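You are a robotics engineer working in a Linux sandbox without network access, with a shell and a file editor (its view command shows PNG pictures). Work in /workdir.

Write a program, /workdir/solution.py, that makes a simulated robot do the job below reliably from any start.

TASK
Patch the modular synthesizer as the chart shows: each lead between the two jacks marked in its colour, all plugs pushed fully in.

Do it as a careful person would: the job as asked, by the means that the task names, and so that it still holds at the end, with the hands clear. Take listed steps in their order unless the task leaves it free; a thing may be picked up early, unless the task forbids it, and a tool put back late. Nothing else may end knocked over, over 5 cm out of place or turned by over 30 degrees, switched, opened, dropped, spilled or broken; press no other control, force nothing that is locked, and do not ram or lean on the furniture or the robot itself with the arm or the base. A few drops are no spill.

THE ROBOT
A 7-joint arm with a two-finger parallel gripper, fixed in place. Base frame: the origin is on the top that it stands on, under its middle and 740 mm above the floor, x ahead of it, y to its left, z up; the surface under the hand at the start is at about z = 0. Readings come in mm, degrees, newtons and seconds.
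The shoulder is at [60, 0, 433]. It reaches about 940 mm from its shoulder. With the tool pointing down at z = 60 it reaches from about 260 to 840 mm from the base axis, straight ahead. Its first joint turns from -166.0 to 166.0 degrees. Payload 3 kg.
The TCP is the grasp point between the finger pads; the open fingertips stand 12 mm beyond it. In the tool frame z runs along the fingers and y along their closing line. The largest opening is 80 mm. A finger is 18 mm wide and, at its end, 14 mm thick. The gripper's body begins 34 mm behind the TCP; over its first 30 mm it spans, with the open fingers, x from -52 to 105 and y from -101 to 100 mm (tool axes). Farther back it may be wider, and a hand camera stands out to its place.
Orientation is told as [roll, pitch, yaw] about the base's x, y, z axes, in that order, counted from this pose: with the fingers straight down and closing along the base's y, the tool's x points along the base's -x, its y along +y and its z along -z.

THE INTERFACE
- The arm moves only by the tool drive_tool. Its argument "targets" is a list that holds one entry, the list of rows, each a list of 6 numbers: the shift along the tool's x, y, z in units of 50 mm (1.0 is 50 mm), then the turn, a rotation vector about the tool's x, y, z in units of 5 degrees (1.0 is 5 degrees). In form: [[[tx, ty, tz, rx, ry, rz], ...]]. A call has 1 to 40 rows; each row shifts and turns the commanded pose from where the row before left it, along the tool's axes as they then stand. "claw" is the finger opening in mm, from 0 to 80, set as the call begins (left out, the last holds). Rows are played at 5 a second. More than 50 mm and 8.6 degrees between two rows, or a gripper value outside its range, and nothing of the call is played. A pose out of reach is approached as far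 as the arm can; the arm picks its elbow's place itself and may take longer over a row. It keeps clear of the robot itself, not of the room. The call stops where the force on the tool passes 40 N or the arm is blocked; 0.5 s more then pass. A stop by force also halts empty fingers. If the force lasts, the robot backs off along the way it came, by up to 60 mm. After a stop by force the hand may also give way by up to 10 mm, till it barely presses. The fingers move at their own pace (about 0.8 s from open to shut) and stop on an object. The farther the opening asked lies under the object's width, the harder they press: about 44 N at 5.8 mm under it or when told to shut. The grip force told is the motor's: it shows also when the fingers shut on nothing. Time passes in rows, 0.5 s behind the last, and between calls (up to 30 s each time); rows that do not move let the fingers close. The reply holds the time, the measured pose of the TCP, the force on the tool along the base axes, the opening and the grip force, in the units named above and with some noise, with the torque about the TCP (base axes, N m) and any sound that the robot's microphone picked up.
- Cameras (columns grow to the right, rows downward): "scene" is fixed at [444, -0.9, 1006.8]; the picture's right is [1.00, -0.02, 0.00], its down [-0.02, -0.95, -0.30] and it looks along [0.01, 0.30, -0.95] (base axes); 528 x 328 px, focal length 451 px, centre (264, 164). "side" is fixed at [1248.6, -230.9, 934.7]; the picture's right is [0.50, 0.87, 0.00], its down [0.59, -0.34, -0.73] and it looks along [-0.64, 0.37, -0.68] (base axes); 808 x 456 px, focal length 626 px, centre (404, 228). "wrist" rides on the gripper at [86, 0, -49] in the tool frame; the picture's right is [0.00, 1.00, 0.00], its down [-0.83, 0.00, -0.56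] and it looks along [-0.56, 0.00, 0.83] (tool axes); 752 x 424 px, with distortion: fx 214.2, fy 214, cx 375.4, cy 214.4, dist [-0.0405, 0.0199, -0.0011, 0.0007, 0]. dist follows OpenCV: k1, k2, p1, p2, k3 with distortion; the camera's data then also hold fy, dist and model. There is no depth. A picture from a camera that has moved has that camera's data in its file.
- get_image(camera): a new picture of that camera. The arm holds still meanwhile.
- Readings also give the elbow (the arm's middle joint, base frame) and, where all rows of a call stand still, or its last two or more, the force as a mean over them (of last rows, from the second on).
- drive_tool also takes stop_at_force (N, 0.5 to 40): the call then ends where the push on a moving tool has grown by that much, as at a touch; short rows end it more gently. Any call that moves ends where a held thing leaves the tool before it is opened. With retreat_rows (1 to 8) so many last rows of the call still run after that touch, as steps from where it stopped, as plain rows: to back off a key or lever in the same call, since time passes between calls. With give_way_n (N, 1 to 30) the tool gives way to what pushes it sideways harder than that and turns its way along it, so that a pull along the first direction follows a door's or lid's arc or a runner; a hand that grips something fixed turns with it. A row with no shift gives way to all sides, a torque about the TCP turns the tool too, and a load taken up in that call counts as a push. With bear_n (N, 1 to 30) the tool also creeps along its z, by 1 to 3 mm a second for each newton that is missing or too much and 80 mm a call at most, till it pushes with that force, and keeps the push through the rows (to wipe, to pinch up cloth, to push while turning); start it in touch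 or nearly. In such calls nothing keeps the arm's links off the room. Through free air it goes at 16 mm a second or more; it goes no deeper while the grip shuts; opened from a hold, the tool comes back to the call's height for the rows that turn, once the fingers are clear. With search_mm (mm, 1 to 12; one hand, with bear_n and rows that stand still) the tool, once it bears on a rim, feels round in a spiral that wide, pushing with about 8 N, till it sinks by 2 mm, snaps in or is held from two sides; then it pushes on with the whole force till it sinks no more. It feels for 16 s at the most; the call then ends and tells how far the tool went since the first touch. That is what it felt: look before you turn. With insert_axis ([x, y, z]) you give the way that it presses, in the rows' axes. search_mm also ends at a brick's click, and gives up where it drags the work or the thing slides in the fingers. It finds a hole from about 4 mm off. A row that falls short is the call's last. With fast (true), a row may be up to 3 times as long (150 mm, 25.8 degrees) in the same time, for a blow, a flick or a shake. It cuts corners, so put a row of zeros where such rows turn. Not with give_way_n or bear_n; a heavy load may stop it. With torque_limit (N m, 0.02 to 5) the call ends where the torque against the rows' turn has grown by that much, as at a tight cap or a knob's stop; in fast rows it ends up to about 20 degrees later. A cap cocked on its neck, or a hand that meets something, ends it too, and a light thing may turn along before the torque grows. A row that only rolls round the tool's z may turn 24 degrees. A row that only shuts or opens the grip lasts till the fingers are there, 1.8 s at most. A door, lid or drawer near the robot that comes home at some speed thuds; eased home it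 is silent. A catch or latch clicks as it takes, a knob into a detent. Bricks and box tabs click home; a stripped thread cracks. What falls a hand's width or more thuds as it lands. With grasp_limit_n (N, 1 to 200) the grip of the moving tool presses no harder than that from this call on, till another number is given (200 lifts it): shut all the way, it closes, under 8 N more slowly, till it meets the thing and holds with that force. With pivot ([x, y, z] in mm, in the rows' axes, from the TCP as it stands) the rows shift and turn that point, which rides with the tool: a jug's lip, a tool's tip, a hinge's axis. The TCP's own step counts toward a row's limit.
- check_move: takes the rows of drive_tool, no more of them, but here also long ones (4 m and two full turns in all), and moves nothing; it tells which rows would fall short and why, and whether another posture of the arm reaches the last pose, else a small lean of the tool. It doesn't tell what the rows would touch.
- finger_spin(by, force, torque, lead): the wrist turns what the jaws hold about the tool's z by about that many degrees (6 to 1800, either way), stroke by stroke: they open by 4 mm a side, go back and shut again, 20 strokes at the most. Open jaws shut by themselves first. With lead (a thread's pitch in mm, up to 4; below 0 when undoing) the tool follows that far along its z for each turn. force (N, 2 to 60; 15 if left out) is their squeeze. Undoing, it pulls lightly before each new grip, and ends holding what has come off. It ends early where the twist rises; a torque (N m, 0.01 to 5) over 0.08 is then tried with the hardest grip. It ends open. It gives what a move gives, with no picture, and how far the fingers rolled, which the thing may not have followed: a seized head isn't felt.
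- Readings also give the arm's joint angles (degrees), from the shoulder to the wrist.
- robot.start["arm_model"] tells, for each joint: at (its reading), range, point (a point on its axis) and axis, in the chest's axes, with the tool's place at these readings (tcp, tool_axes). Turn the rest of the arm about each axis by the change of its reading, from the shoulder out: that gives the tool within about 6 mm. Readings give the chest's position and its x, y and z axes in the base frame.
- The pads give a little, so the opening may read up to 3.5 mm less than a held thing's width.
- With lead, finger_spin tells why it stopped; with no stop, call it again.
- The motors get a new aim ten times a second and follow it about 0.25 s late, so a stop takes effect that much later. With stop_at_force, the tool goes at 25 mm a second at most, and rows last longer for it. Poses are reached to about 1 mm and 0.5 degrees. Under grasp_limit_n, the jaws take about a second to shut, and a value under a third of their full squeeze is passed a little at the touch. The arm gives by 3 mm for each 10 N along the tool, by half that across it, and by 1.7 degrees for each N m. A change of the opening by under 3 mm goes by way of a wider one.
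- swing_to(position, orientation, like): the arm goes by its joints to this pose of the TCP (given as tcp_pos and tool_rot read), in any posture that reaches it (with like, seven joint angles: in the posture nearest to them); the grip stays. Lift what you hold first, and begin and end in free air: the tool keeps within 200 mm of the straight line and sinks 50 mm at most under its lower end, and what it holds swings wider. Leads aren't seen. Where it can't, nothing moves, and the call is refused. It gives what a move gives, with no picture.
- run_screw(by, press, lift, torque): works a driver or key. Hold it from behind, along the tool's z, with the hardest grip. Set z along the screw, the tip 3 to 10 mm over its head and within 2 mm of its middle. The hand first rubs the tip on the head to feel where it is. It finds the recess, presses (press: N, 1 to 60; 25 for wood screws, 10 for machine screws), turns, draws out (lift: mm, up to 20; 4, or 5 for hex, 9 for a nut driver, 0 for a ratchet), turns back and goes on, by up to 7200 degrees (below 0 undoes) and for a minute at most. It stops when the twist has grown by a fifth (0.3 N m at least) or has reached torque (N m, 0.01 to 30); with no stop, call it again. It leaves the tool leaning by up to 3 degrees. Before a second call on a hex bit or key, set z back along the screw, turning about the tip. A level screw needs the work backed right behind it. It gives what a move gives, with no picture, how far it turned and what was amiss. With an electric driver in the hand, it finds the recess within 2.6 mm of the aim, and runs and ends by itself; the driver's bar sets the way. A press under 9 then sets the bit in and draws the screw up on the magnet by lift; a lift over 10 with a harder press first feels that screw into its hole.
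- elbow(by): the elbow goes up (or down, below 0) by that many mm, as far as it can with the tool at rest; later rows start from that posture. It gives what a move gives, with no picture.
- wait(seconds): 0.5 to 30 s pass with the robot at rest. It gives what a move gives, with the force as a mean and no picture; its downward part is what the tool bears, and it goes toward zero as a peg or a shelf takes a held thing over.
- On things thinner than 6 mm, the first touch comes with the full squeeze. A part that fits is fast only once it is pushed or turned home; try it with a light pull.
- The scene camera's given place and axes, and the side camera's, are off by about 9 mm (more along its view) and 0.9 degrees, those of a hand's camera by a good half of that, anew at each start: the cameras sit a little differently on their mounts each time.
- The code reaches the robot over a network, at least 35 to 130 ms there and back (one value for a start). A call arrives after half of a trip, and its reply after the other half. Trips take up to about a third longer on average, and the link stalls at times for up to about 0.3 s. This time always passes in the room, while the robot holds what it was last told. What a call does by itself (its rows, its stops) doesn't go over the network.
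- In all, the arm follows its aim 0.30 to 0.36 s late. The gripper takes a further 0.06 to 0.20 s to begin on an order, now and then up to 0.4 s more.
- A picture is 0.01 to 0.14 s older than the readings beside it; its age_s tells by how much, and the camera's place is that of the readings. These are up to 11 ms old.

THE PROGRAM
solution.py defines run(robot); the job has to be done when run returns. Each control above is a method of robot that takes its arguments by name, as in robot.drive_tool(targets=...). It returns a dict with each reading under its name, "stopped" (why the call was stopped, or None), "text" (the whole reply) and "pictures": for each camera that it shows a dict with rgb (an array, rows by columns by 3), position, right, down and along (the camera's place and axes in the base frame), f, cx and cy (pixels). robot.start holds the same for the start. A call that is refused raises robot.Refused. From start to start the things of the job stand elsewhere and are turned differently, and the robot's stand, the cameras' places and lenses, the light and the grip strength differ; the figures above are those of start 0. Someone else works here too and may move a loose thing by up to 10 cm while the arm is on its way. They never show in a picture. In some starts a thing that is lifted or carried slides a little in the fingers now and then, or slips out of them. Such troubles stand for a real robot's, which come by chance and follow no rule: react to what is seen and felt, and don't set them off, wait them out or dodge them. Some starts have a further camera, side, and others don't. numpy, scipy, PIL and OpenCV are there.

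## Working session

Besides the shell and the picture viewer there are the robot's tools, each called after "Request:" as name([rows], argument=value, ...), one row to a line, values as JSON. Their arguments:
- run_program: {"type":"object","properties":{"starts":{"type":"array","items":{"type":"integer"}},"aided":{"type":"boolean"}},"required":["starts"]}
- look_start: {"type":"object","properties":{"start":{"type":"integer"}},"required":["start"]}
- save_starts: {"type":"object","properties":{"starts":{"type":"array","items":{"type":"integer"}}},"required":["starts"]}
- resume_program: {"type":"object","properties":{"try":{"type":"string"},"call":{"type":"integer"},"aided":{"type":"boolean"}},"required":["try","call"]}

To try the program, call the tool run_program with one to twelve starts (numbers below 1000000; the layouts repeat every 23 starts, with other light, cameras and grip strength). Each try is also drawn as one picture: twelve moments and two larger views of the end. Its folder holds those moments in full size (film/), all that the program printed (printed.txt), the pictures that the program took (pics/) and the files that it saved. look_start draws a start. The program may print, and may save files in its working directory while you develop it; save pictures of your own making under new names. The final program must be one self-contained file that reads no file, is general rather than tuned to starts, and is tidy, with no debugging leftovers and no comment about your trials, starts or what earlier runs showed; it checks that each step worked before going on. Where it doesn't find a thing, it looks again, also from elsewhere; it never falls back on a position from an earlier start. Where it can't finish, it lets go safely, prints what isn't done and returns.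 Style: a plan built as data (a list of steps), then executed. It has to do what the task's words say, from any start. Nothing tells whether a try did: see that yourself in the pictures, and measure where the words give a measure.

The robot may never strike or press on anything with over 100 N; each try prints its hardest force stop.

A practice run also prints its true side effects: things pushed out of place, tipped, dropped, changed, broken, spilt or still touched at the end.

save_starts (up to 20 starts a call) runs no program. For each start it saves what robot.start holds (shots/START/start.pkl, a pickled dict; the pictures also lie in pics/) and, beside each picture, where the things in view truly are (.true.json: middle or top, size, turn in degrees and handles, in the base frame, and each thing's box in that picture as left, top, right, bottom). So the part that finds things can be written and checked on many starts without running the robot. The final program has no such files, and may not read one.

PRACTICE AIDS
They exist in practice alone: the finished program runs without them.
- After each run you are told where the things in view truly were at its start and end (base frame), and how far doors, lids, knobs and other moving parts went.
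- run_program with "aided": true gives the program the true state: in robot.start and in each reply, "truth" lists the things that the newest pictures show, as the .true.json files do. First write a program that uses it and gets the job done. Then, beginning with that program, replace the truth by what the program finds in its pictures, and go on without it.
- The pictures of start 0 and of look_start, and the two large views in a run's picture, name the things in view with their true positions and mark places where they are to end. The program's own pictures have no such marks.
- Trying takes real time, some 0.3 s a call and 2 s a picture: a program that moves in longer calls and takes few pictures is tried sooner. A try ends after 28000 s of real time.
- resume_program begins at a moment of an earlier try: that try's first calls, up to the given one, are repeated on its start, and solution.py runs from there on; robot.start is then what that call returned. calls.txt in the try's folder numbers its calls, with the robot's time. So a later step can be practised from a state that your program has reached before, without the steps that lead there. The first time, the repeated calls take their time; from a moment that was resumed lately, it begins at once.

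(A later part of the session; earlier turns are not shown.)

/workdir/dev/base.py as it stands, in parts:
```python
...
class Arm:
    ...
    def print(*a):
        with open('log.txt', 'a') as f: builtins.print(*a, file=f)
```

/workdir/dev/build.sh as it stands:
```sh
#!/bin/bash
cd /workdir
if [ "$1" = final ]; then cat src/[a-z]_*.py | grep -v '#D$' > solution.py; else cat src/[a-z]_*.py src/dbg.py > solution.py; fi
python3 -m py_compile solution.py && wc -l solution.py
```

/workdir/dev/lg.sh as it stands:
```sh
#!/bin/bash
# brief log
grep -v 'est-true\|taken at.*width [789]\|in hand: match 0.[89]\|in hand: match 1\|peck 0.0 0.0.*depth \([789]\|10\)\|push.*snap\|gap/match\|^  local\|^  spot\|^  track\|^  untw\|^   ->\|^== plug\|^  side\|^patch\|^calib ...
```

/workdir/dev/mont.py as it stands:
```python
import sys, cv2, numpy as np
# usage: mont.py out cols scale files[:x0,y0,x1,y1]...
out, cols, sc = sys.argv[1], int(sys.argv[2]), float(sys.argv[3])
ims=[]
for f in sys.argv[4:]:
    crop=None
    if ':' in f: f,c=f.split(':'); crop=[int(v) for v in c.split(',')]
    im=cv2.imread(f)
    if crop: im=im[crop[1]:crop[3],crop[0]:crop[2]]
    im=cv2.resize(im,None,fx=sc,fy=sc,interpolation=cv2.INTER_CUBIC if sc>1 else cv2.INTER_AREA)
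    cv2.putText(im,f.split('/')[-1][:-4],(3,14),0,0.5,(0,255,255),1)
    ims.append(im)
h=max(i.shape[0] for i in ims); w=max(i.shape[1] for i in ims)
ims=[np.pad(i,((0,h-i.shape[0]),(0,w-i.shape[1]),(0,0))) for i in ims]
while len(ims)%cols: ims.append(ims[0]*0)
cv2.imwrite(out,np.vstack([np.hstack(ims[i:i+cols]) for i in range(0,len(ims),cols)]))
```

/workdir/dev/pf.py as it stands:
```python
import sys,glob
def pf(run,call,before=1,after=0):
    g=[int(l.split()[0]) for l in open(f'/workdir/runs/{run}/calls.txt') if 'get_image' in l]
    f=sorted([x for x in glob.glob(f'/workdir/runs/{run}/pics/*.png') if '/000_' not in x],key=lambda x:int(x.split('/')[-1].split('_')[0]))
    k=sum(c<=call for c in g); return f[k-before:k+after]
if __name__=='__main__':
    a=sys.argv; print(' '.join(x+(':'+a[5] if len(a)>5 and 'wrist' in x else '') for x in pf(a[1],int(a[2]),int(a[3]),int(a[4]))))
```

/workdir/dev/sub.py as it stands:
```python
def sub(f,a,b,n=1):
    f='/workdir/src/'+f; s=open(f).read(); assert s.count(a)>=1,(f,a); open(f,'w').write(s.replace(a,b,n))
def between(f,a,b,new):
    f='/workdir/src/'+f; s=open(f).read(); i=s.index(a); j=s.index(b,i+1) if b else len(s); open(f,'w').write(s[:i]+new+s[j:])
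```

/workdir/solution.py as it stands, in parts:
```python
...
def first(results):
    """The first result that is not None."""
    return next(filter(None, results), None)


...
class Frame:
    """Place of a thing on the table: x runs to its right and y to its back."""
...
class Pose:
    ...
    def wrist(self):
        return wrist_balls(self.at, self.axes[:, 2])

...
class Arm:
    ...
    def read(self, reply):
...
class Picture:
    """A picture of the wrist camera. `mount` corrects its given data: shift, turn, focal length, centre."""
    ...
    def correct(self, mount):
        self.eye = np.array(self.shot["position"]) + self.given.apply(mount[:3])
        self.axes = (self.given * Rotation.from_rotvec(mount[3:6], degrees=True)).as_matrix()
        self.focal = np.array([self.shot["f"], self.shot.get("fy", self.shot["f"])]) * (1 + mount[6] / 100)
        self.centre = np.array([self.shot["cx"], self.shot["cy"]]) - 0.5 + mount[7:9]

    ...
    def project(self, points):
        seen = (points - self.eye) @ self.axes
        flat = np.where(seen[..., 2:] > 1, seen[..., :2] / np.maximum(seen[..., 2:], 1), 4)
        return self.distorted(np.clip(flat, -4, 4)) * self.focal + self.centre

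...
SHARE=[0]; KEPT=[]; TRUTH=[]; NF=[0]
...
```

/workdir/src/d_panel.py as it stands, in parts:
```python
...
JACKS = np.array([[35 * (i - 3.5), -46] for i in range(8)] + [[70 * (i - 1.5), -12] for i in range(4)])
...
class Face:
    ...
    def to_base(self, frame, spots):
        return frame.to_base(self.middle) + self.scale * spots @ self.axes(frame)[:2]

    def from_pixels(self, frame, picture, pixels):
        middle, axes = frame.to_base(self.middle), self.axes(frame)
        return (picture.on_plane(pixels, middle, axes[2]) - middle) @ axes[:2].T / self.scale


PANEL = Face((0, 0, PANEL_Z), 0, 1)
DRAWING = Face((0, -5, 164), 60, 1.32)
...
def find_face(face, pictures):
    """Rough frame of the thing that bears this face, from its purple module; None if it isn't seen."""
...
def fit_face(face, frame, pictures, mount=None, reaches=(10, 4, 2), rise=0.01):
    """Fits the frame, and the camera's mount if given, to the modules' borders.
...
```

View /workdir/v/a.png

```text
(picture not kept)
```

```bash
cd /workdir && cat src/c_cam.py src/d_panel.py
```

```text
# ---------------------------------------------------------------- the hand and its camera

COLOURS = ["yellow", "blue", "red", "green"]
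HUES = [(46, 9, 0.73), (220, 14, 0.62), (-2, 12, 0.66), (132, 22, 0.51)]      # hue, its spread, saturation
DARK = 24.0             # pixels below this brightness show no sure colour


def hand_boxes(opening):
    """The hand as boxes in tool axes (x from, to, y from, to, z from, to), the fingers first."""
    gap = opening / 2
    return np.array([
        [-9.5, 9.5, gap, gap + 14, -10, 12], [-9.5, 9.5, -gap - 14, -gap, -10, 12],
        [-10.5, 10.5, gap + 5, gap + 26, -36, -10], [-10.5, 10.5, -gap - 26, -gap - 5, -36, -10],
        [-22, 22, -101, 101, -55, -35], [-30, 30, -101, 101, -105, -55], [-52, -30, -18, 18, -85, -45],
        [72, 111, -16, 16, -88, -48], [30, 80, -6, 6, -105, -70], [-45, 45, -45, 45, -160, -105],
        [-36, 36, -98, -45, -150, -105], [-12, 12, 45, 100, -135, -105], [-48, 48, -48, 48, -290, -160]])


def corners_of(box):
    return np.array([[x, y, z] for x in box[:2] for y in box[2:4] for z in box[4:]], float)


class Picture:
    """A picture of the wrist camera. `mount` corrects its given data: shift, turn, focal length, centre."""

    def __init__(self, shot, opening, mount):
        self.shot, self.opening = shot, opening
        self.rgb = shot["rgb"].astype(np.float32)
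        self.given = Rotation.from_matrix(np.column_stack([shot["right"], shot["down"], shot["along"]]))
        self.correct(mount)

    def correct(self, mount):
        self.eye = np.array(self.shot["position"]) + self.given.apply(mount[:3])
        self.axes = (self.given * Rotation.from_rotvec(mount[3:6], degrees=True)).as_matrix()
        self.focal = np.array([self.shot["f"], self.shot.get("fy", self.shot["f"])]) * (1 + mount[6] / 100)
        self.centre = np.array([self.shot["cx"], self.shot["cy"]]) - 0.5 + mount[7:9]

    def distorted(self, flat):
        k1, k2, p1, p2, k3 = self.shot.get("dist", np.zeros(5))
        x, y = flat[..., 0], flat[..., 1]
        r2 = np.minimum(x * x + y * y, 5)
        gain = 1 + r2 * (k1 + r2 * (k2 + r2 * k3))
        return np.stack([x * gain + 2 * p1 * x * y + p2 * (r2 + 2 * x * x),
                         y * gain + 2 * p2 * x * y + p1 * (r2 + 2 * y * y)], -1)

    def project(self, points):
        seen = (points - self.eye) @ self.axes
        flat = np.where(seen[..., 2:] > 1, seen[..., :2] / np.maximum(seen[..., 2:], 1), 4)
        return self.distorted(np.clip(flat, -4, 4)) * self.focal + self.centre

    def rays(self, pixels):
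        flat = bent = (pixels - self.centre) / self.focal
        for _ in range(12):
            flat = flat + 0.6 * (bent - self.distorted(flat))
        rays = flat @ self.axes.T[:2] + self.axes[:, 2]
        return rays / length(rays)[..., None]

    def on_plane(self, pixels, point, normal=UP):
        rays = self.rays(pixels)
        return self.eye + rays * ((point - self.eye) @ normal / (rays @ normal))[..., None]

    def sample(self, image, points):
        """Values of an image of this picture's size at the points, and which of the points show."""
        pixels = self.project(points).astype(np.float32)
        shape = pixels.shape[:-1]
        pixels = pixels.reshape(shape[0], -1, 2)
        values = cv2.remap(image, pixels, None, cv2.INTER_LINEAR).reshape(shape + image.shape[2:])
        return values, cv2.remap(self.beside_hand, pixels, None, cv2.INTER_NEAREST).reshape(shape) > 0

    def outside(self, solids):
        """Mask of the pixels that none of these solids covers; each is the hull of its points."""
        mask = np.ones(self.rgb.shape[:2], np.uint8)
        for points in solids:
            points = points[(points - self.eye) @ self.axes[:, 2] > 10]
            if len(points):
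                cv2.fillConvexPoly(mask, cv2.convexHull(np.rint(self.project(points)).astype(np.int32)), 0)
        return mask

    @cached_property
    def beside_hand(self):
        """Mask of the pixels that the hand does not cover."""
        to_camera = np.array([[0, 1, 0], [-0.829, 0, -0.559], [-0.559, 0, 0.829]])
        boxes = [(corners_of(box) - CAMERA_IN_TOOL) @ to_camera.T for box in hand_boxes(self.opening)[:4]]
        mask = self.outside(self.shot["position"] + self.given.apply(np.vstack(boxes[side::2])) for side in (0, 1))
        mask[int(self.centre[1] + 0.75 * self.focal[1]):] = 0
        return cv2.erode(mask, np.ones((5, 5)), borderValue=0)

    @cached_property
    def balanced(self):
        """The picture without its colour cast."""
        pixels = np.log(self.rgb[::4, ::4].reshape(-1, 3) + 1)
        tints = (pixels - pixels.mean(1, keepdims=True))[pixels.mean(1) >= np.percentile(pixels.mean(1), 40)]
        cast = np.zeros(3)
        for width in (0.15, 0.1, 0.05, 0.03):
            cast = np.average(tints, 0, np.exp(-(length(tints - cast) / width) ** 2) + 1e-9)
        return self.rgb / np.exp(cast).astype(np.float32)

    @cached_property
    def smooth(self):
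        return cv2.GaussianBlur(self.balanced, None, 2)

    @cached_property
    def saturation(self):
        return cv2.cvtColor(self.smooth, cv2.COLOR_RGB2HSV)[..., 1]

    @cached_property
    def cover(self):
        """For each pixel and each lead's colour, the share of the pixel that has this colour."""
        hue, saturation, value = cv2.split(cv2.cvtColor(cv2.GaussianBlur(self.balanced, None, 0.6), cv2.COLOR_RGB2HSV))
        return np.dstack([np.clip((saturation / full - 0.2) / 0.6, 0, 1) * np.clip(2 * value / DARK - 1, 0, 1)
                          * np.clip(3 - 2.2 * abs(wrapped(hue - middle)) / spread, 0, 1)
                          for middle, spread, full in HUES])


# ---------------------------------------------------------------- the synthesizer and the chart

PANEL_Z = 53.0
MODULE_WIDTH, MODULE_HALF_HEIGHT = 70.0, 64.25
MODULE_COLOURS = np.array([[195, 182, 160], [50, 50, 52], [165, 175, 185], [95, 65, 125]])
JACKS = np.array([[35 * (i - 3.5), -46] for i in range(8)] + [[70 * (i - 1.5), -12] for i in range(4)])


@dataclass(frozen=True)
class Face:
    """A plane that shows the four modules: the panel itself, or its drawing on the chart."""
    middle: tuple
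    slope: float
    scale: float

    def axes(self, frame):
        return Rotation.from_euler("x", self.slope, degrees=True).as_matrix().T @ frame.axes

    def to_base(self, frame, spots):
        return frame.to_base(self.middle) + self.scale * spots @ self.axes(frame)[:2]

    def from_pixels(self, frame, picture, pixels):
        middle, axes = frame.to_base(self.middle), self.axes(frame)
        return (picture.on_plane(pixels, middle, axes[2]) - middle) @ axes[:2].T / self.scale


PANEL = Face((0, 0, PANEL_Z), 0, 1)
DRAWING = Face((0, -5, 164), 60, 1.32)


def likeness(face, frame, pictures):
    """How well the modules' colours show there, in the picture that shows them best (1 at most)."""
    across, up = np.meshgrid(np.linspace(-133, 133, 20), np.linspace(-58, 58, 7))
    spots = np.stack([across.ravel(), up.ravel()], -1)
    colours = np.log(MODULE_COLOURS[(spots[:, 0] // MODULE_WIDTH).astype(int) + 2])
    scores = [0.0]
    for picture in pictures:
        seen, shows = picture.sample(picture.smooth, face.to_base(frame, spots))
        if shows.mean() > 0.6:
            pair = [c[shows] - c[shows].mean(0) for c in (np.log(seen + 5), colours)]
            pair = [(c - 0.6 * c.mean(1, keepdims=True)).ravel() for c in pair]
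            scores.append(pair[0] @ pair[1] / (length(pair[0]) * length(pair[1]) + 0.3) * shows.mean() ** 0.3)
    return max(scores)


def find_face(face, pictures):
    """Rough frame of the thing that bears this face, from its purple module; None if it isn't seen."""
    purple_spot = np.array([1.5 * MODULE_WIDTH, 0])
    guesses = []
    for picture in pictures:
        red, green, blue = np.moveaxis(np.log(picture.smooth + 5), -1, 0)
        purple = ndimage.binary_closing((red - green > 0.08) & (blue - green > 0.3), iterations=3)
        _, _, stats, middles = cv2.connectedComponentsWithStats(purple.astype(np.uint8))
        for pixel in middles[1:][stats[1:, cv2.CC_STAT_AREA] > 250]:
            point = picture.on_plane(pixel, face.middle[2] * UP)
            for yaw in range(-180, 180, 6):
                x, y, _ = point - face.to_base(Frame(0, 0, yaw), purple_spot)
                guesses.append((likeness(face, Frame(x, y, yaw), [picture]), (x, y, yaw), picture))
    fits = [minimize(lambda v: -likeness(face, Frame(*v), [picture]), start, method="Nelder-Mead",
                     options=dict(initial_simplex=start + np.vstack([np.zeros(3), np.diag([10, 10, 4])]),
                                  xatol=0.5, fatol=0.005))
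            for _, start, picture in sorted(guesses, key=lambda guess: -guess[0])[:6]]
    best = min(fits, key=lambda fit: fit.fun, default=None)
    return Frame(*best.x) if best and best.fun < -0.7 else None


def module_edges(face):
    """Points on the modules' borders, and for each the direction in which it gets lighter."""
    upright = ((-2, 1), (-1, -1), (0, 1), (1, -1))[face is DRAWING:]
    edges = [((x * MODULE_WIDTH, y), (way, 0)) for x, way in upright for y in np.linspace(-56, 56, 11)]
    modules, way = ((-1.5, 0.5, 1.5), -1) if face is PANEL else ((-0.5, 1.5), 1)
    edges += [((module * MODULE_WIDTH + x, side * MODULE_HALF_HEIGHT), (0, side * way))
              for module in modules for side in (-1, 1) for x in (-30, -23, -16, -9, 9, 16, 23, 30)]
    return np.array(edges, float).swapaxes(0, 1)


def find_edges(face, frame, picture, reach):
    """Which border points show within `reach` of their expected place, and their true pixels."""
    spots, ways = module_edges(face)
    steps = np.arange(-reach - 3, reach + 3.1, 0.25)
    grid = (spots[:, None, None] + steps[:, None, None] * ways[:, None, None]
            + np.linspace(-3, 3, 5)[:, None] * ways[:, None, None, ::-1])
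    grey, shows = picture.sample(picture.rgb.mean(2), face.to_base(frame, grid))
    grey = grey.mean(2)
    rise = ndimage.gaussian_filter1d(grey, max(3, reach / 2), order=1)[:, 12:-12] / (grey.mean(1)[:, None] + 5)
    peak = rise.argmax(1)
    found = np.flatnonzero(shows.all((1, 2)) & (peak > 0) & (peak < rise.shape[1] - 1) & (rise.max(1) > 0.02))
    before, top, after = (rise[found, peak[found] + step] for step in (-1, 0, 1))
    offsets = steps[12 + peak[found]] + 0.125 * (before - after) / (before - 2 * top + after - 1e-9)
    return found, picture.project(face.to_base(frame, spots[found] + offsets[:, None] * ways[found]))


def fit_face(face, frame, pictures, mount=None, reaches=(10, 4, 2), rise=0.01):
    """Fits the frame, and the camera's mount if given, to the modules' borders.

    `rise` is how far the frame's height may well be off. Returns the frame and the mount. The frame is
    None unless the upright borders and the front borders that are in view both agree with it.
    """
    def misfits(values):
        parts = []
        for picture, (found, pixels) in zip(pictures, edges):
            if mount is not None:
                picture.correct(values[5:])
            seen = face.from_pixels(Frame(*values[:4]), picture, pixels)
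            parts.append(((seen - spots[found]) * ways[found]).sum(1) - values[4])
        return np.concatenate(parts)

    spots, ways = module_edges(face)
    values = np.r_[frame.x, frame.y, frame.yaw, 0, 0, [] if mount is None else mount]
    spread = np.array([rise, 0.5, 15, 15, 20, 1.5, 1.5, 1.5, 0.5, 1.5, 1.5])[:len(values) - 3]
    for reach in reaches:
        edges = [find_edges(face, Frame(*values[:4]), picture, reach) for picture in pictures]
        values = least_squares(lambda v: np.r_[misfits(v) * 10 / reach, v[3:] / spread], values,
                               loss="soft_l1" if reach > 4 else "cauchy", f_scale=1.5).x
    frame = Frame(*values[:4])
    points = face.to_base(frame, spots)
    weights = np.array([picture.sample(picture.rgb, points)[1] / length(points - picture.eye) ** 2 for picture in pictures])
    agrees = np.zeros(weights.size)
    agrees[np.concatenate([index * len(spots) + found for index, (found, _) in enumerate(edges)])] = (
        abs(misfits(values)) < reaches[-1] / 2)
    agrees = agrees.reshape(weights.shape)
    share = min(np.average(agrees[:, kind], None, weights[:, kind] + 1e-12) * (agrees[:, kind].sum() >= 6)
                for kind in (ways[:, 0] != 0, spots[:, 1] == -MODULE_HALF_HEIGHT))
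    SHARE[:] = [share, np.concatenate([f for f, _ in edges]), misfits(values)]  #D
    return frame if share > 0.45 else None, values[5:]


def locate_face(face, pictures, reaches=(12, 5, 2)):
    """Frame of the thing that bears this face, wherever it is in the pictures; None if they don't tell."""
    rough = find_face(face, pictures)
    return rough and fit_face(face, rough, pictures, reaches=reaches)[0]
```

```bash
cd /workdir && for s in 107 108 109 110; do cat runs/037_start$s/pics/000_wrist.json | tr -d ' \n' | cut -c1-520; echo; done; for f in runs/037_start109/pics/0{10,14,17,21}_wrist.json; do cat $f | tr -d ' \n' | cut -c1-520; echo; done;  python3 dev/mont.py v/a.png 2 1.0 runs/037_start109/pics/0{10,14,17,21}_wrist.png; cat runs/037_start109/calls.txt | head -20
```

```text
{"position":[23.2,377.7,415.7],"right":[0.0001,1.0,0.0003],"down":[0.8269,-0.0003,0.5622],"along":[0.5622,0.0001,-0.8269],"f":214.2,"cx":375.4,"cy":214.4,"fy":214.0,"dist":[-0.0405,0.0199,-0.0011,0.0007,0],"model":"radial","age_s":0.036}

{"position":[429.7,-202.0,340.4],"right":[0.0005,1.0,0.0006],"down":[0.8264,-0.0007,0.5631],"along":[0.5631,0.0002,-0.8264],"f":214.2,"cx":375.4,"cy":214.4,"fy":214.0,"dist":[-0.0405,0.0199,-0.0011,0.0007,0],"model":"radial","age_s":0.032}

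{"position":[205.3,307.6,362.2],"right":[0.0016,1.0,-0.0002],"down":[0.8267,-0.0012,0.5626],"along":[0.5626,-0.0011,-0.8267],"f":214.2,"cx":375.4,"cy":214.4,"fy":214.0,"dist":[-0.0405,0.0199,-0.0011,0.0007,0],"model":"radial","age_s":0.038}

{"position":[-62.7,-421.0,416.3],"right":[0.0006,1.0,0.0005],"down":[0.8276,-0.0008,0.5613],"along":[0.5613,0.0002,-0.8276],"f":214.2,"cx":375.4,"cy":214.4,"fy":214.0,"dist":[-0.0405,0.0199,-0.0011,0.0007,0],"model":"radial","age_s":0.016}

{"position":[347.2,149.8,210.7],"right":[-0.9666,-0.2561,0.0049],"down":[-0.1801,0.693,0.698],"along":[-0.1822,0.6739,-0.7161],"f":214.2,"cx":375.4,"cy":214.4,"fy":214.0,"dist":[-0.0405,0.0199,-0.0011,0.0007,0],"model":"radial","age_s":0.044}

{"position":[343.7,260.2,209.8],"right":[0.1605,-0.987,0.0051],"down":[-0.9846,-0.1598,0.0713],"along":[-0.0695,-0.0165,-0.9974],"f":214.2,"cx":375.4,"cy":214.4,"fy":214.0,"dist":[-0.0405,0.0199,-0.0011,0.0007,0],"model":"radial","age_s":0.04}

{"position":[322.2,252.4,307.5],"right":[-0.9963,-0.0849,-0.0025],"down":[-0.0842,0.9826,0.1655],"along":[-0.0116,0.1652,-0.9862],"f":214.2,"cx":375.4,"cy":214.4,"fy":214.0,"dist":[-0.0405,0.0199,-0.0011,0.0007,0],"model":"radial","age_s":0.031}

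{"position":[300.6,247.3,208.6],"right":[-0.1597,0.9872,0.0008],"down":[0.9848,0.1592,0.0702],"along":[0.0692,0.012,-0.9976],"f":214.2,"cx":375.4,"cy":214.4,"fy":214.0,"dist":[-0.0405,0.0199,-0.0011,0.0007,0],"model":"radial","age_s":0.022}

1 1.4 s drive_tool
2 3.4 s drive_tool
3 3.4 s get_image
4 3.9 s check_move
5 8.0 s drive_tool
6 8.1 s get_image
7 8.5 s check_move
8 11.1 s drive_tool
9 11.2 s get_image
10 11.3 s check_move
11 16.2 s drive_tool
12 16.3 s get_image
13 16.4 s check_move
14 20.8 s drive_tool
15 20.9 s get_image
16 21.0 s check_move
17 25.1 s drive_tool
18 25.2 s get_image
19 27.4 s check_move
20 32.1 s drive_tool
```

View /workdir/v/a.png

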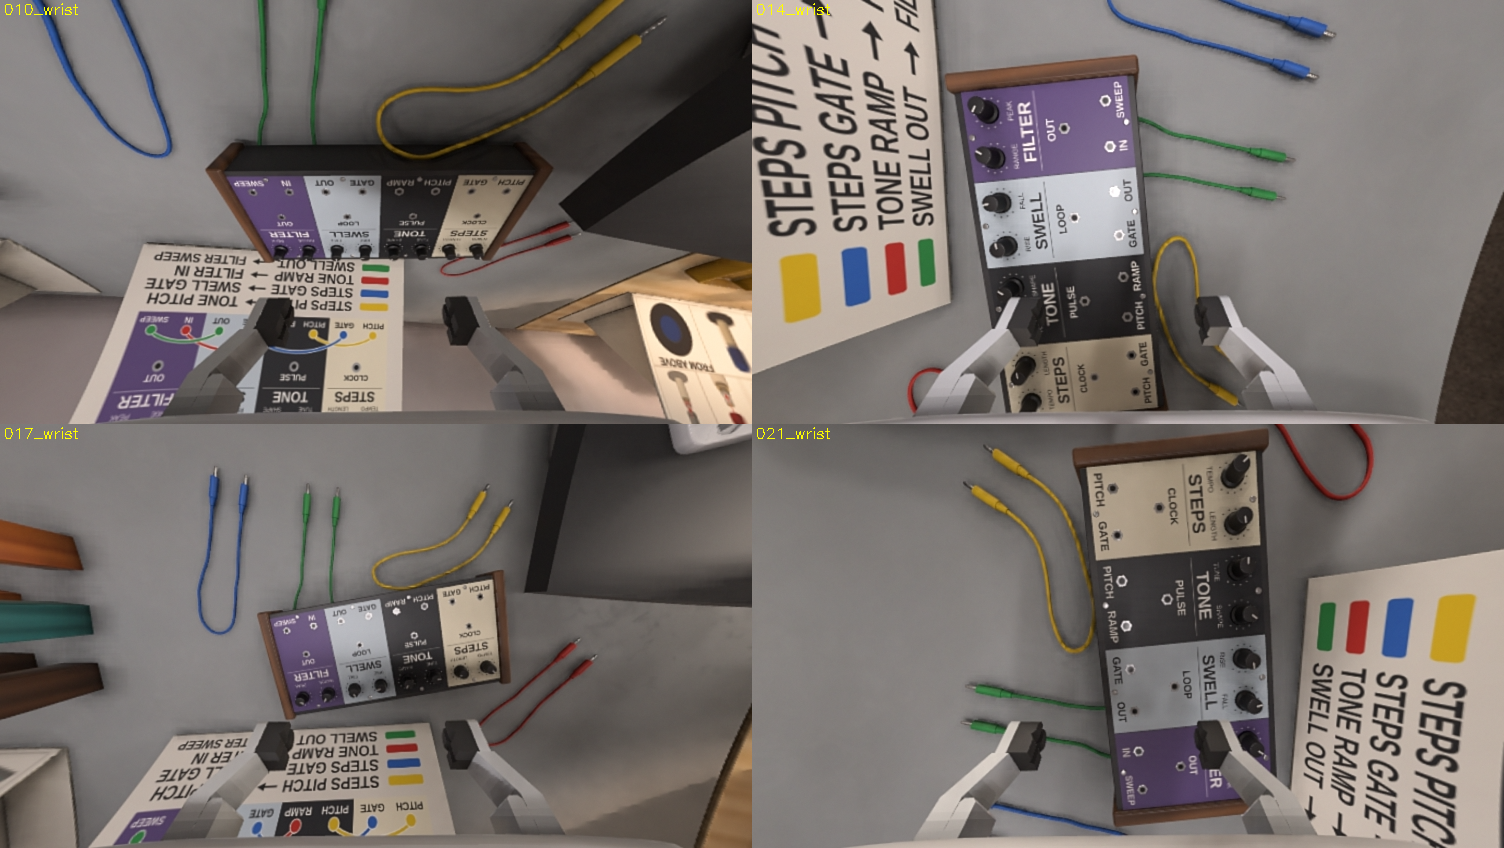

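```bash
cd /workdir && grep -h "^calibrate" runs/0{2[5-9],3[0-9]}_*/log.txt | awk '{print $NF}' | sort -n | head -8 | tr '\n' ' '; echo; ls dev; sed -n 1,25p dev/t17.py; nproc
```

```text
0.67 0.88 0.91 0.91 0.93 0.94 0.94 0.95 
base.py
build.sh
cal0.py
col0.py
e1.py
e2.py
e3.py
e4.py
e5.py
e6.py
e7.py
e8.py
e9.py
exp1.py
exp2.py
exp3.py
exp4.py
k1.py
k2.py
k3.py
lastpics.py
lg.sh
load.py
mont.py
moved.py
pf.py
pulls.py
sides.py
st.py
sub.py
sum.sh
t1.py
t10.py
t11.py
t12.py
t13.py
t14.py
t15.py
t16.py
t17.py
t18.py
t19.py
t2.py
t20.py
t21.py
t3.py
t4.py
t5.py
t6.py
t7.py
t8.py
t9.py
vis0.py
exec(open('/workdir/dev/t8.py').read().split("if __name__")[0])
note=lambda *a:None
for s in range(23):
    pt=setup(s); b=pt.bench; print(s,end=' ')
    for c in range(4):
        if pt.is_caught(c):
            ps=sorted(pt.eyes.loose_plugs(c),key=partial(pt.risk_of_pull,c)); print(COLOURS[c][0],end=':')
            for p in ps:
                k=b.catch(c,p.behind(37)); print('(%.0f,%.0f)%s%s'%(*k.spot[:2],'P'*bool(k.past_corner),'J'*bool(k.may_jam)),end='')
            print(end=' ')
    print(''.join(str(st.arguments[1]) for st in pt.plan_plugging()))
2
```

```bash
cd /workdir && cat > /tmp/e.py <<'E'
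exec(open('/workdir/dev/sub.py').read())
sub('d_panel.py','''def locate_face(''','''def rough_mount(frame, pictures):
    """The panel's frame and the camera's mount that best agree with where each picture alone shows the panel."""
    def misfits(values):
        parts = [values[3:] / (10, 10, 10, 1, 1, 1)]
        for picture, pixels in sightings:
            picture.correct(np.r_[values[3:], 0, 0, 0])
            parts.append((PANEL.from_pixels(Frame(*values[:3]), picture, pixels) - JACKS).ravel() / 5)
        return np.concatenate(parts)

    sightings = [(picture, picture.project(PANEL.to_base(seen, JACKS)))
                 for picture in pictures if (seen := find_face(PANEL, [picture]))]
    values = least_squares(misfits, np.r_[frame.x, frame.y, frame.yaw, np.zeros(6)], loss="soft_l1").x
    return Frame(*values[:3]), np.r_[values[3:], 0, 0, 0]


def locate_face(''')
E
python3 /tmp/e.py; dev/build.sh; cat > dev/t22.py <<'E'
import sys,glob,json,re
exec(open('/workdir/solution.py').read())
note=lambda *a:None
def load(f):
    d=json.load(open(f[:-3]+'json')); d['rgb']=cv2.imread(f)[...,::-1]; return d
rng=np.random.default_rng(int(sys.argv[2])); bad=[0,0]; n=0
for r in sorted(glob.glob('/workdir/runs/%s_*'%sys.argv[1])):
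    fs=sorted([x for x in glob.glob(r+'/pics/*wrist.png') if '/000_' not in x],key=lambda x:int(x.split('/')[-1].split('_')[0]))[:12]
    S=[load(f) for f in fs]; k=next(i for i,s in enumerate(S) if s['position'][2]<300)
    for trial in range(3):
        sh=rng.normal(0,9,3)*(trial>0); tu=rng.normal(0,0.7,3)*(trial>0)
        def pic(s):
            R=Rotation.from_matrix(np.column_stack([s['right'],s['down'],s['along']])); M=(R*Rotation.from_rotvec(tu,degrees=True)).as_matrix()
            return Picture(dict(s,position=s['position']+R.apply(sh),right=M[:,0],down=M[:,1],along=M[:,2]),80,np.zeros(9))
        synth=first(locate_face(PANEL,[pic(s)],(12,6)) for s in S[:k-1])
        chart=locate_face(DRAWING,[pic(S[k-1])],(12,6))
        if not synth or not chart: print(r[-12:],'first look', bool(synth), bool(chart), sh,tu)
        if not synth: continue
        a,ma=fit_face(PANEL,synth,[pic(s) for s in S[k:k+4]],np.zeros(9),(14,8,4,2)); sa=SHARE[0]
        P=[pic(s) for s in S[k:k+4]]; f,m=rough_mount(synth,P); b,mb=fit_face(PANEL,f,P,m,(10,6,4,2)); sb=SHARE[0]
        n+=1; bad[0]+=sa<0.85; bad[1]+=sb<0.85
        if min(sa,sb)<0.85: print(r[-12:],'%.2f %.2f'%(sa,sb),m[:6],mb,flush=True)
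print(n,bad)
E
(timeout 550 python3 dev/t22.py 037 1 > /tmp/a.txt 2>&1 &  timeout 550 python3 dev/t22.py 035 2 > /tmp/b.txt 2>&1; wait); cat /tmp/a.txt /tmp/b.txt
```

```text
2155 solution.py
037_start100 0.96 0.49 [ 23.4 -12.    4.1  -4.1  -3.2  -1.9] [  8.7  -7.4   7.9  -0.5  -0.3  -1.7   0.1   3.5 -12.3]
037_start100 0.96 0.46 [ 23.8 -14.1   7.   -5.8  -1.9  -3.8] [  5.6 -15.2  14.3  -0.6  -0.6  -3.   -0.6  -7.5 -27.4]
037_start101 0.38 0.99 [19.7  7.5  2.2 -0.5  0.2  0. ] [20.5 12.2 -1.1  0.6  0.   0.4 -0.2  0.2 -0.8]
037_start101 0.26 0.99 [-24.5   4.    1.8  -0.9   0.2   0.2] [-23.    5.4   0.3  -1.1  -0.3   0.1  -0.2   0.2  -0.8]
037_start104 first look False True [-1. -4.  7.] [ 0.1 -1.1 -0.8]
037_start105 0.62 0.99 [  1.9 -10.4  -3.1   0.3   0.9  -0.4] [ -0.5 -10.   -6.1  -0.3   0.9   1.2  -0.4  -0.5   0.3]
037_start106 0.26 0.98 [-7.9 17.7  3.9  0.4 -3.1 -0.9] [-18.6  15.5  15.3  -0.2  -1.7  -0.1  -0.2  -0.7  -0.7]
037_start107 0.38 0.99 [ 0.9 -3.8 15.  -7.   0.7  0.4] [ 1.1  9.9 13.4 -1.3 -0.1  0.1 -0.3 -0.7 -0.2]
037_start109 0.67 0.99 [19.2 -6.5 -3.2 -0.3  0.3  0.1] [  3.8 -10.8 -14.1  -0.4   0.5   0.4   0.    0.8   0. ]
037_start109 0.30 0.99 [21.5 -6.6 -3.1 -0.3  0.3  0.1] [  9.1  -9.7 -13.4  -0.5   0.5   0.3   0.    0.8   0. ]
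037_start109 0.31 0.99 [ 13.8 -22.3  -3.3  -0.5   0.6   1.4] [ 18.6 -18.4  -9.    0.4   0.   -0.5   0.    0.8   0. ]
037_start110 0.46 0.43 [ 17.7 -28.1  -0.3  -6.2   0.6   0.1] [ 18.7 -34.8  15.1  -1.8  -0.6  -0.    0.6  -4.  -28.8]
037_start110 first look True False [  8.7 -24.4   0.4] [-1.1  0.8  0.1]
037_start110 0.30 0.95 [-17.   20.9   4.5  -0.9   0.9   0.2] [-7.3 28.   4.2  1.1 -1.   0.4  0.1 -0.6 -0. ]
35 [np.int64(10), np.int64(3)]
/035_start64 0.97 0.17 [-48.    4.6   1.9   0.4  -0.3  -0. ] [  7.8  -4.6  -8.5  -3.7  -0.9 -10.1  -0.6  24.5   0. ]
/035_start69 0.32 0.33 [-0.  0. -0. -0. -0. -0.] [ -1.2   4.7  -2.6   1.1  -4.5   2.7  -6.7 -20.    0.1]
/035_start71 first look True False [-6.9 -9.7 -5.1] [ 0.7 -0.2  0.9]
/035_start71 0.39 0.99 [ 9.   8.1  7.4 -2.3  0.8  0. ] [11.1 10.1  7.3 -0.8  0.1 -1.4 -0.3 -0.4 -0.6]
/035_start71 0.30 0.99 [ 19.3 -16.4  -3.5  -0.2   0.2   0.2] [20.8 -9.9 -7.   0.8 -0.1 -1.3 -0.3 -0.4 -0.6]
/035_start73 first look True False [-13.8 -21.9  10.8] [ 0.1  1.1 -0. ]
/035_start73 0.36 0.98 [12.4 20.3  1.8 -0.1 -0.6 -0.4] [16.3 22.2 -3.3  0.1 -1.1  0.2 -0.3 -0.1 -0.2]
/035_start74 0.97 0.85 [ -5.  -14.5   7.2  -4.3   1.    0.5] [-1.8 -8.   7.6  0.7 -0.4  0.  -0.2 -1.  -5.4]
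/035_start75 0.99 0.08 [ 13.6 -20.6  -5.8   0.6   0.5  -0.1] [51.5 -1.7 -9.3 -1.2 -8.7 20.4 -0.  28.8 -9.1]
/035_start77 0.95 0.00 [-16.9  -9.    3.3  -3.5   2.    5.4] [-15.9  -3.5  22.7  -1.1   0.9  -0.4   0.1   0.3 -10.4]
/035_start78 0.44 0.99 [-17.    3.   -0.1  -0.2  -0.4  -0.3] [-11.7   6.   -3.2   0.5  -1.4   0.2  -0.3   0.1  -1.3]
/035_start78 0.99 0.46 [ 12.4 -17.1   6.3  -6.   -1.9  -3.1] [ -1.5  -5.1   9.5   0.1   0.5  -2.8  -0.1   0.5 -17.4]
/035_start85 1.00 0.57 [-1.7 -8.5  3.6 -4.2  1.2  0.1] [  4.  -30.8  10.7   0.6  -0.2   0.7   0.9  -8.7 -38.6]
/035_start86 0.40 0.65 [ -2.1 -24.7   7.1  -4.9  -0.7  -1. ] [-18.4 -26.1   8.1   0.5   0.9  -3.   -0.1  -6.6 -23.1]
/035_start87 first look True False [-1.6 -6.4  5.1] [ 1.4  0.1 -0.8]
/035_start89 0.31 0.98 [-24.7  17.2   7.    5.1  -0.1   0.1] [-20.2  -0.2  18.6   1.4  -0.   -0.9   0.    0.    0.4]
/035_start89 0.38 0.98 [-11.  -10.8   0.8  -4.2   0.1  -2.2] [-9.5  2.1  5.1 -0.5 -0.5 -0.2  0.   0.   0.3]
36 [np.int64(8), np.int64(8)]
```

```bash
cd /workdir && dev/lg.sh 037_start107 150 | head -70
```

```text
yellow open [0,2] [([-78,-197,6],26,-3),([-114,-215,6],25,-4)] t=47 c39 map01
 grasp yellow plug [ -94 -165 9.] turn 0 tilt 0
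 taken at [-0.6 -0.8 0.2] z 12.5 width 5.0
 pull at [-133 -74 0.] from z 91,0 45 past 0
 TROUBLE the arm fell short of a pose t=106 c60
 TROUBLE in let_go the arm fell short of a pose
 synth moved [-0.3 -2.5 0.9] 0.70
 forces 92:0 91:0 105:1 144:6/0.7 109:0 180:7/1.3 140:0 213:7/1.2 178:0 255:7/0.8 218:0 289:0
yellow open [0,2] [([-137,-143,5],20,0),([-147,66,3],101,-4)] t=139 c76 map02
 grasp yellow plug [-150 -109 5.] turn 180 tilt 35
 taken at [0.8 0.5 0.1] z 15.4 width 4.1
 pull at [-160 -70 0.] from z 93,121 35 past 66
 forces 95:0 93:0 108:0 143:0 179:0 218:0 254:0 294:0 327:0 363:0 404:0 437:0 478:0
yellow open [0,2] [([-67,-290,6],-53,0),([282,-277,2],37,-5)] t=233 c118 map03
== put the synthesizer back
order [0,2,3,6,5,7,1,4]
yellow open [0,2] [([-68,-290,5],-53,0),([282,-277,2],38,-5)] t=246 c127 map04
 TROUBLE the plug cannot be picked up as it lies t=254 c134
yellow open [0,2] [([-68,-290,6],-53,0),([282,-277,2],37,-5)] t=268 c146 map05
 grasp yellow plug [ -56 -281 6.] turn 0 tilt 0
yellow open [0,2] [([207,-306,7],6,-2),([-29,-138,8],-29,0)] t=314 c171 map06
 heard snap call 208
yellow open [2] [([-94,-164,7],-24,0)] t=388 c216 map07
 grasp yellow plug [ -88 -151 8.] turn 0 tilt 0
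yellow open [2] [([-158,-290,6],-42,0)] t=436 c239 map08
 heard snap call 264
red open [3,6] [([-213,-162,6],3,0),([-252,-161,6],2,0)] t=486 c272 map09
 grasp red cord [-257 -55 -0.] turn 180 tilt 35
 taken at [ 1.2 -0 -0.1] z 15.2 width 0.0
 TROUBLE the fingers missed the lead t=499 c278
red open [3,6] [([-213,-162,5],2,0),([-250,-160,5],-2,0)] t=512 c290 map10
 grasp red cord [-199 37 -0.] turn 180 tilt 35
 taken at [ 0.3 -0.4 0 ] z 15.3 width 0.6
 full survey
red open [3,6] [([-224,153,10],-145,0),([-233,158,4],25,0)] t=584 c330 map11
 grasp red cord [240 139 -0.] turn 0 tilt 18
 taken at [-0.5 2.3 3.7] z 18.2 width 2.6
 pull at [-160 -64 0.] from z 300,147 20 past 69
 forces 106:0 120:0 135:0 147:0 161:0 175:0 190:0 203:0 218:0 231:0 246:0 260:0 274:0 289:0 298:0 337:0 369:0 404:0 441:0 475:0
 full survey
red open [3,6] [] t=711 c392 map12
 TROUBLE the lead cannot be taken anywhere t=711 c392
 full survey
red open [3,6] [] t=768 c419 map13
 TROUBLE the lead cannot be taken anywhere t=768 c419
 full survey
red open [3,6] [] t=826 c446 map14
 TROUBLE the lead cannot be taken anywhere t=826 c446
 full survey
red open [3,6] [] t=884 c473 map15
 TROUBLE the lead cannot be taken anywhere t=884 c473
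 full survey
red open [3,6] [] t=941 c500 map16
 TROUBLE the lead cannot be taken anywhere t=941 c500
 full survey
red open [3,6] [] t=999 c527 map17
 TROUBLE the lead cannot be taken anywhere t=999 c527
FAILED plug the red lead into jack 4 the lead cannot be taken anywhere
 full survey
red open [3,6] [] t=1056 c554 map18
 TROUBLE the lead cannot be taken anywhere t=1056 c554
 full survey
red open [3,6] [] t=1114 c581 map19
 TROUBLE the lead cannot be taken anywhere t=1114 c581
 full survey
red open [3,6] [] t=1171 c608 map20
 TROUBLE the lead cannot be taken anywhere t=1171 c608
 full survey
red open [3,6] [] t=1228 c635 map21
 TROUBLE the lead cannot be taken anywhere t=1228 c635
```

```bash
cd /workdir && python3 dev/mont.py v/a.png 3 1.0 runs/037_start107/map{10,11,12}.png; python3 dev/mont.py v/b.png 3 0.8 $(python3 dev/pf.py 037_start107 330 5 0) $(python3 dev/pf.py 037_start107 392 1 0)
```

```text
(no output)
```

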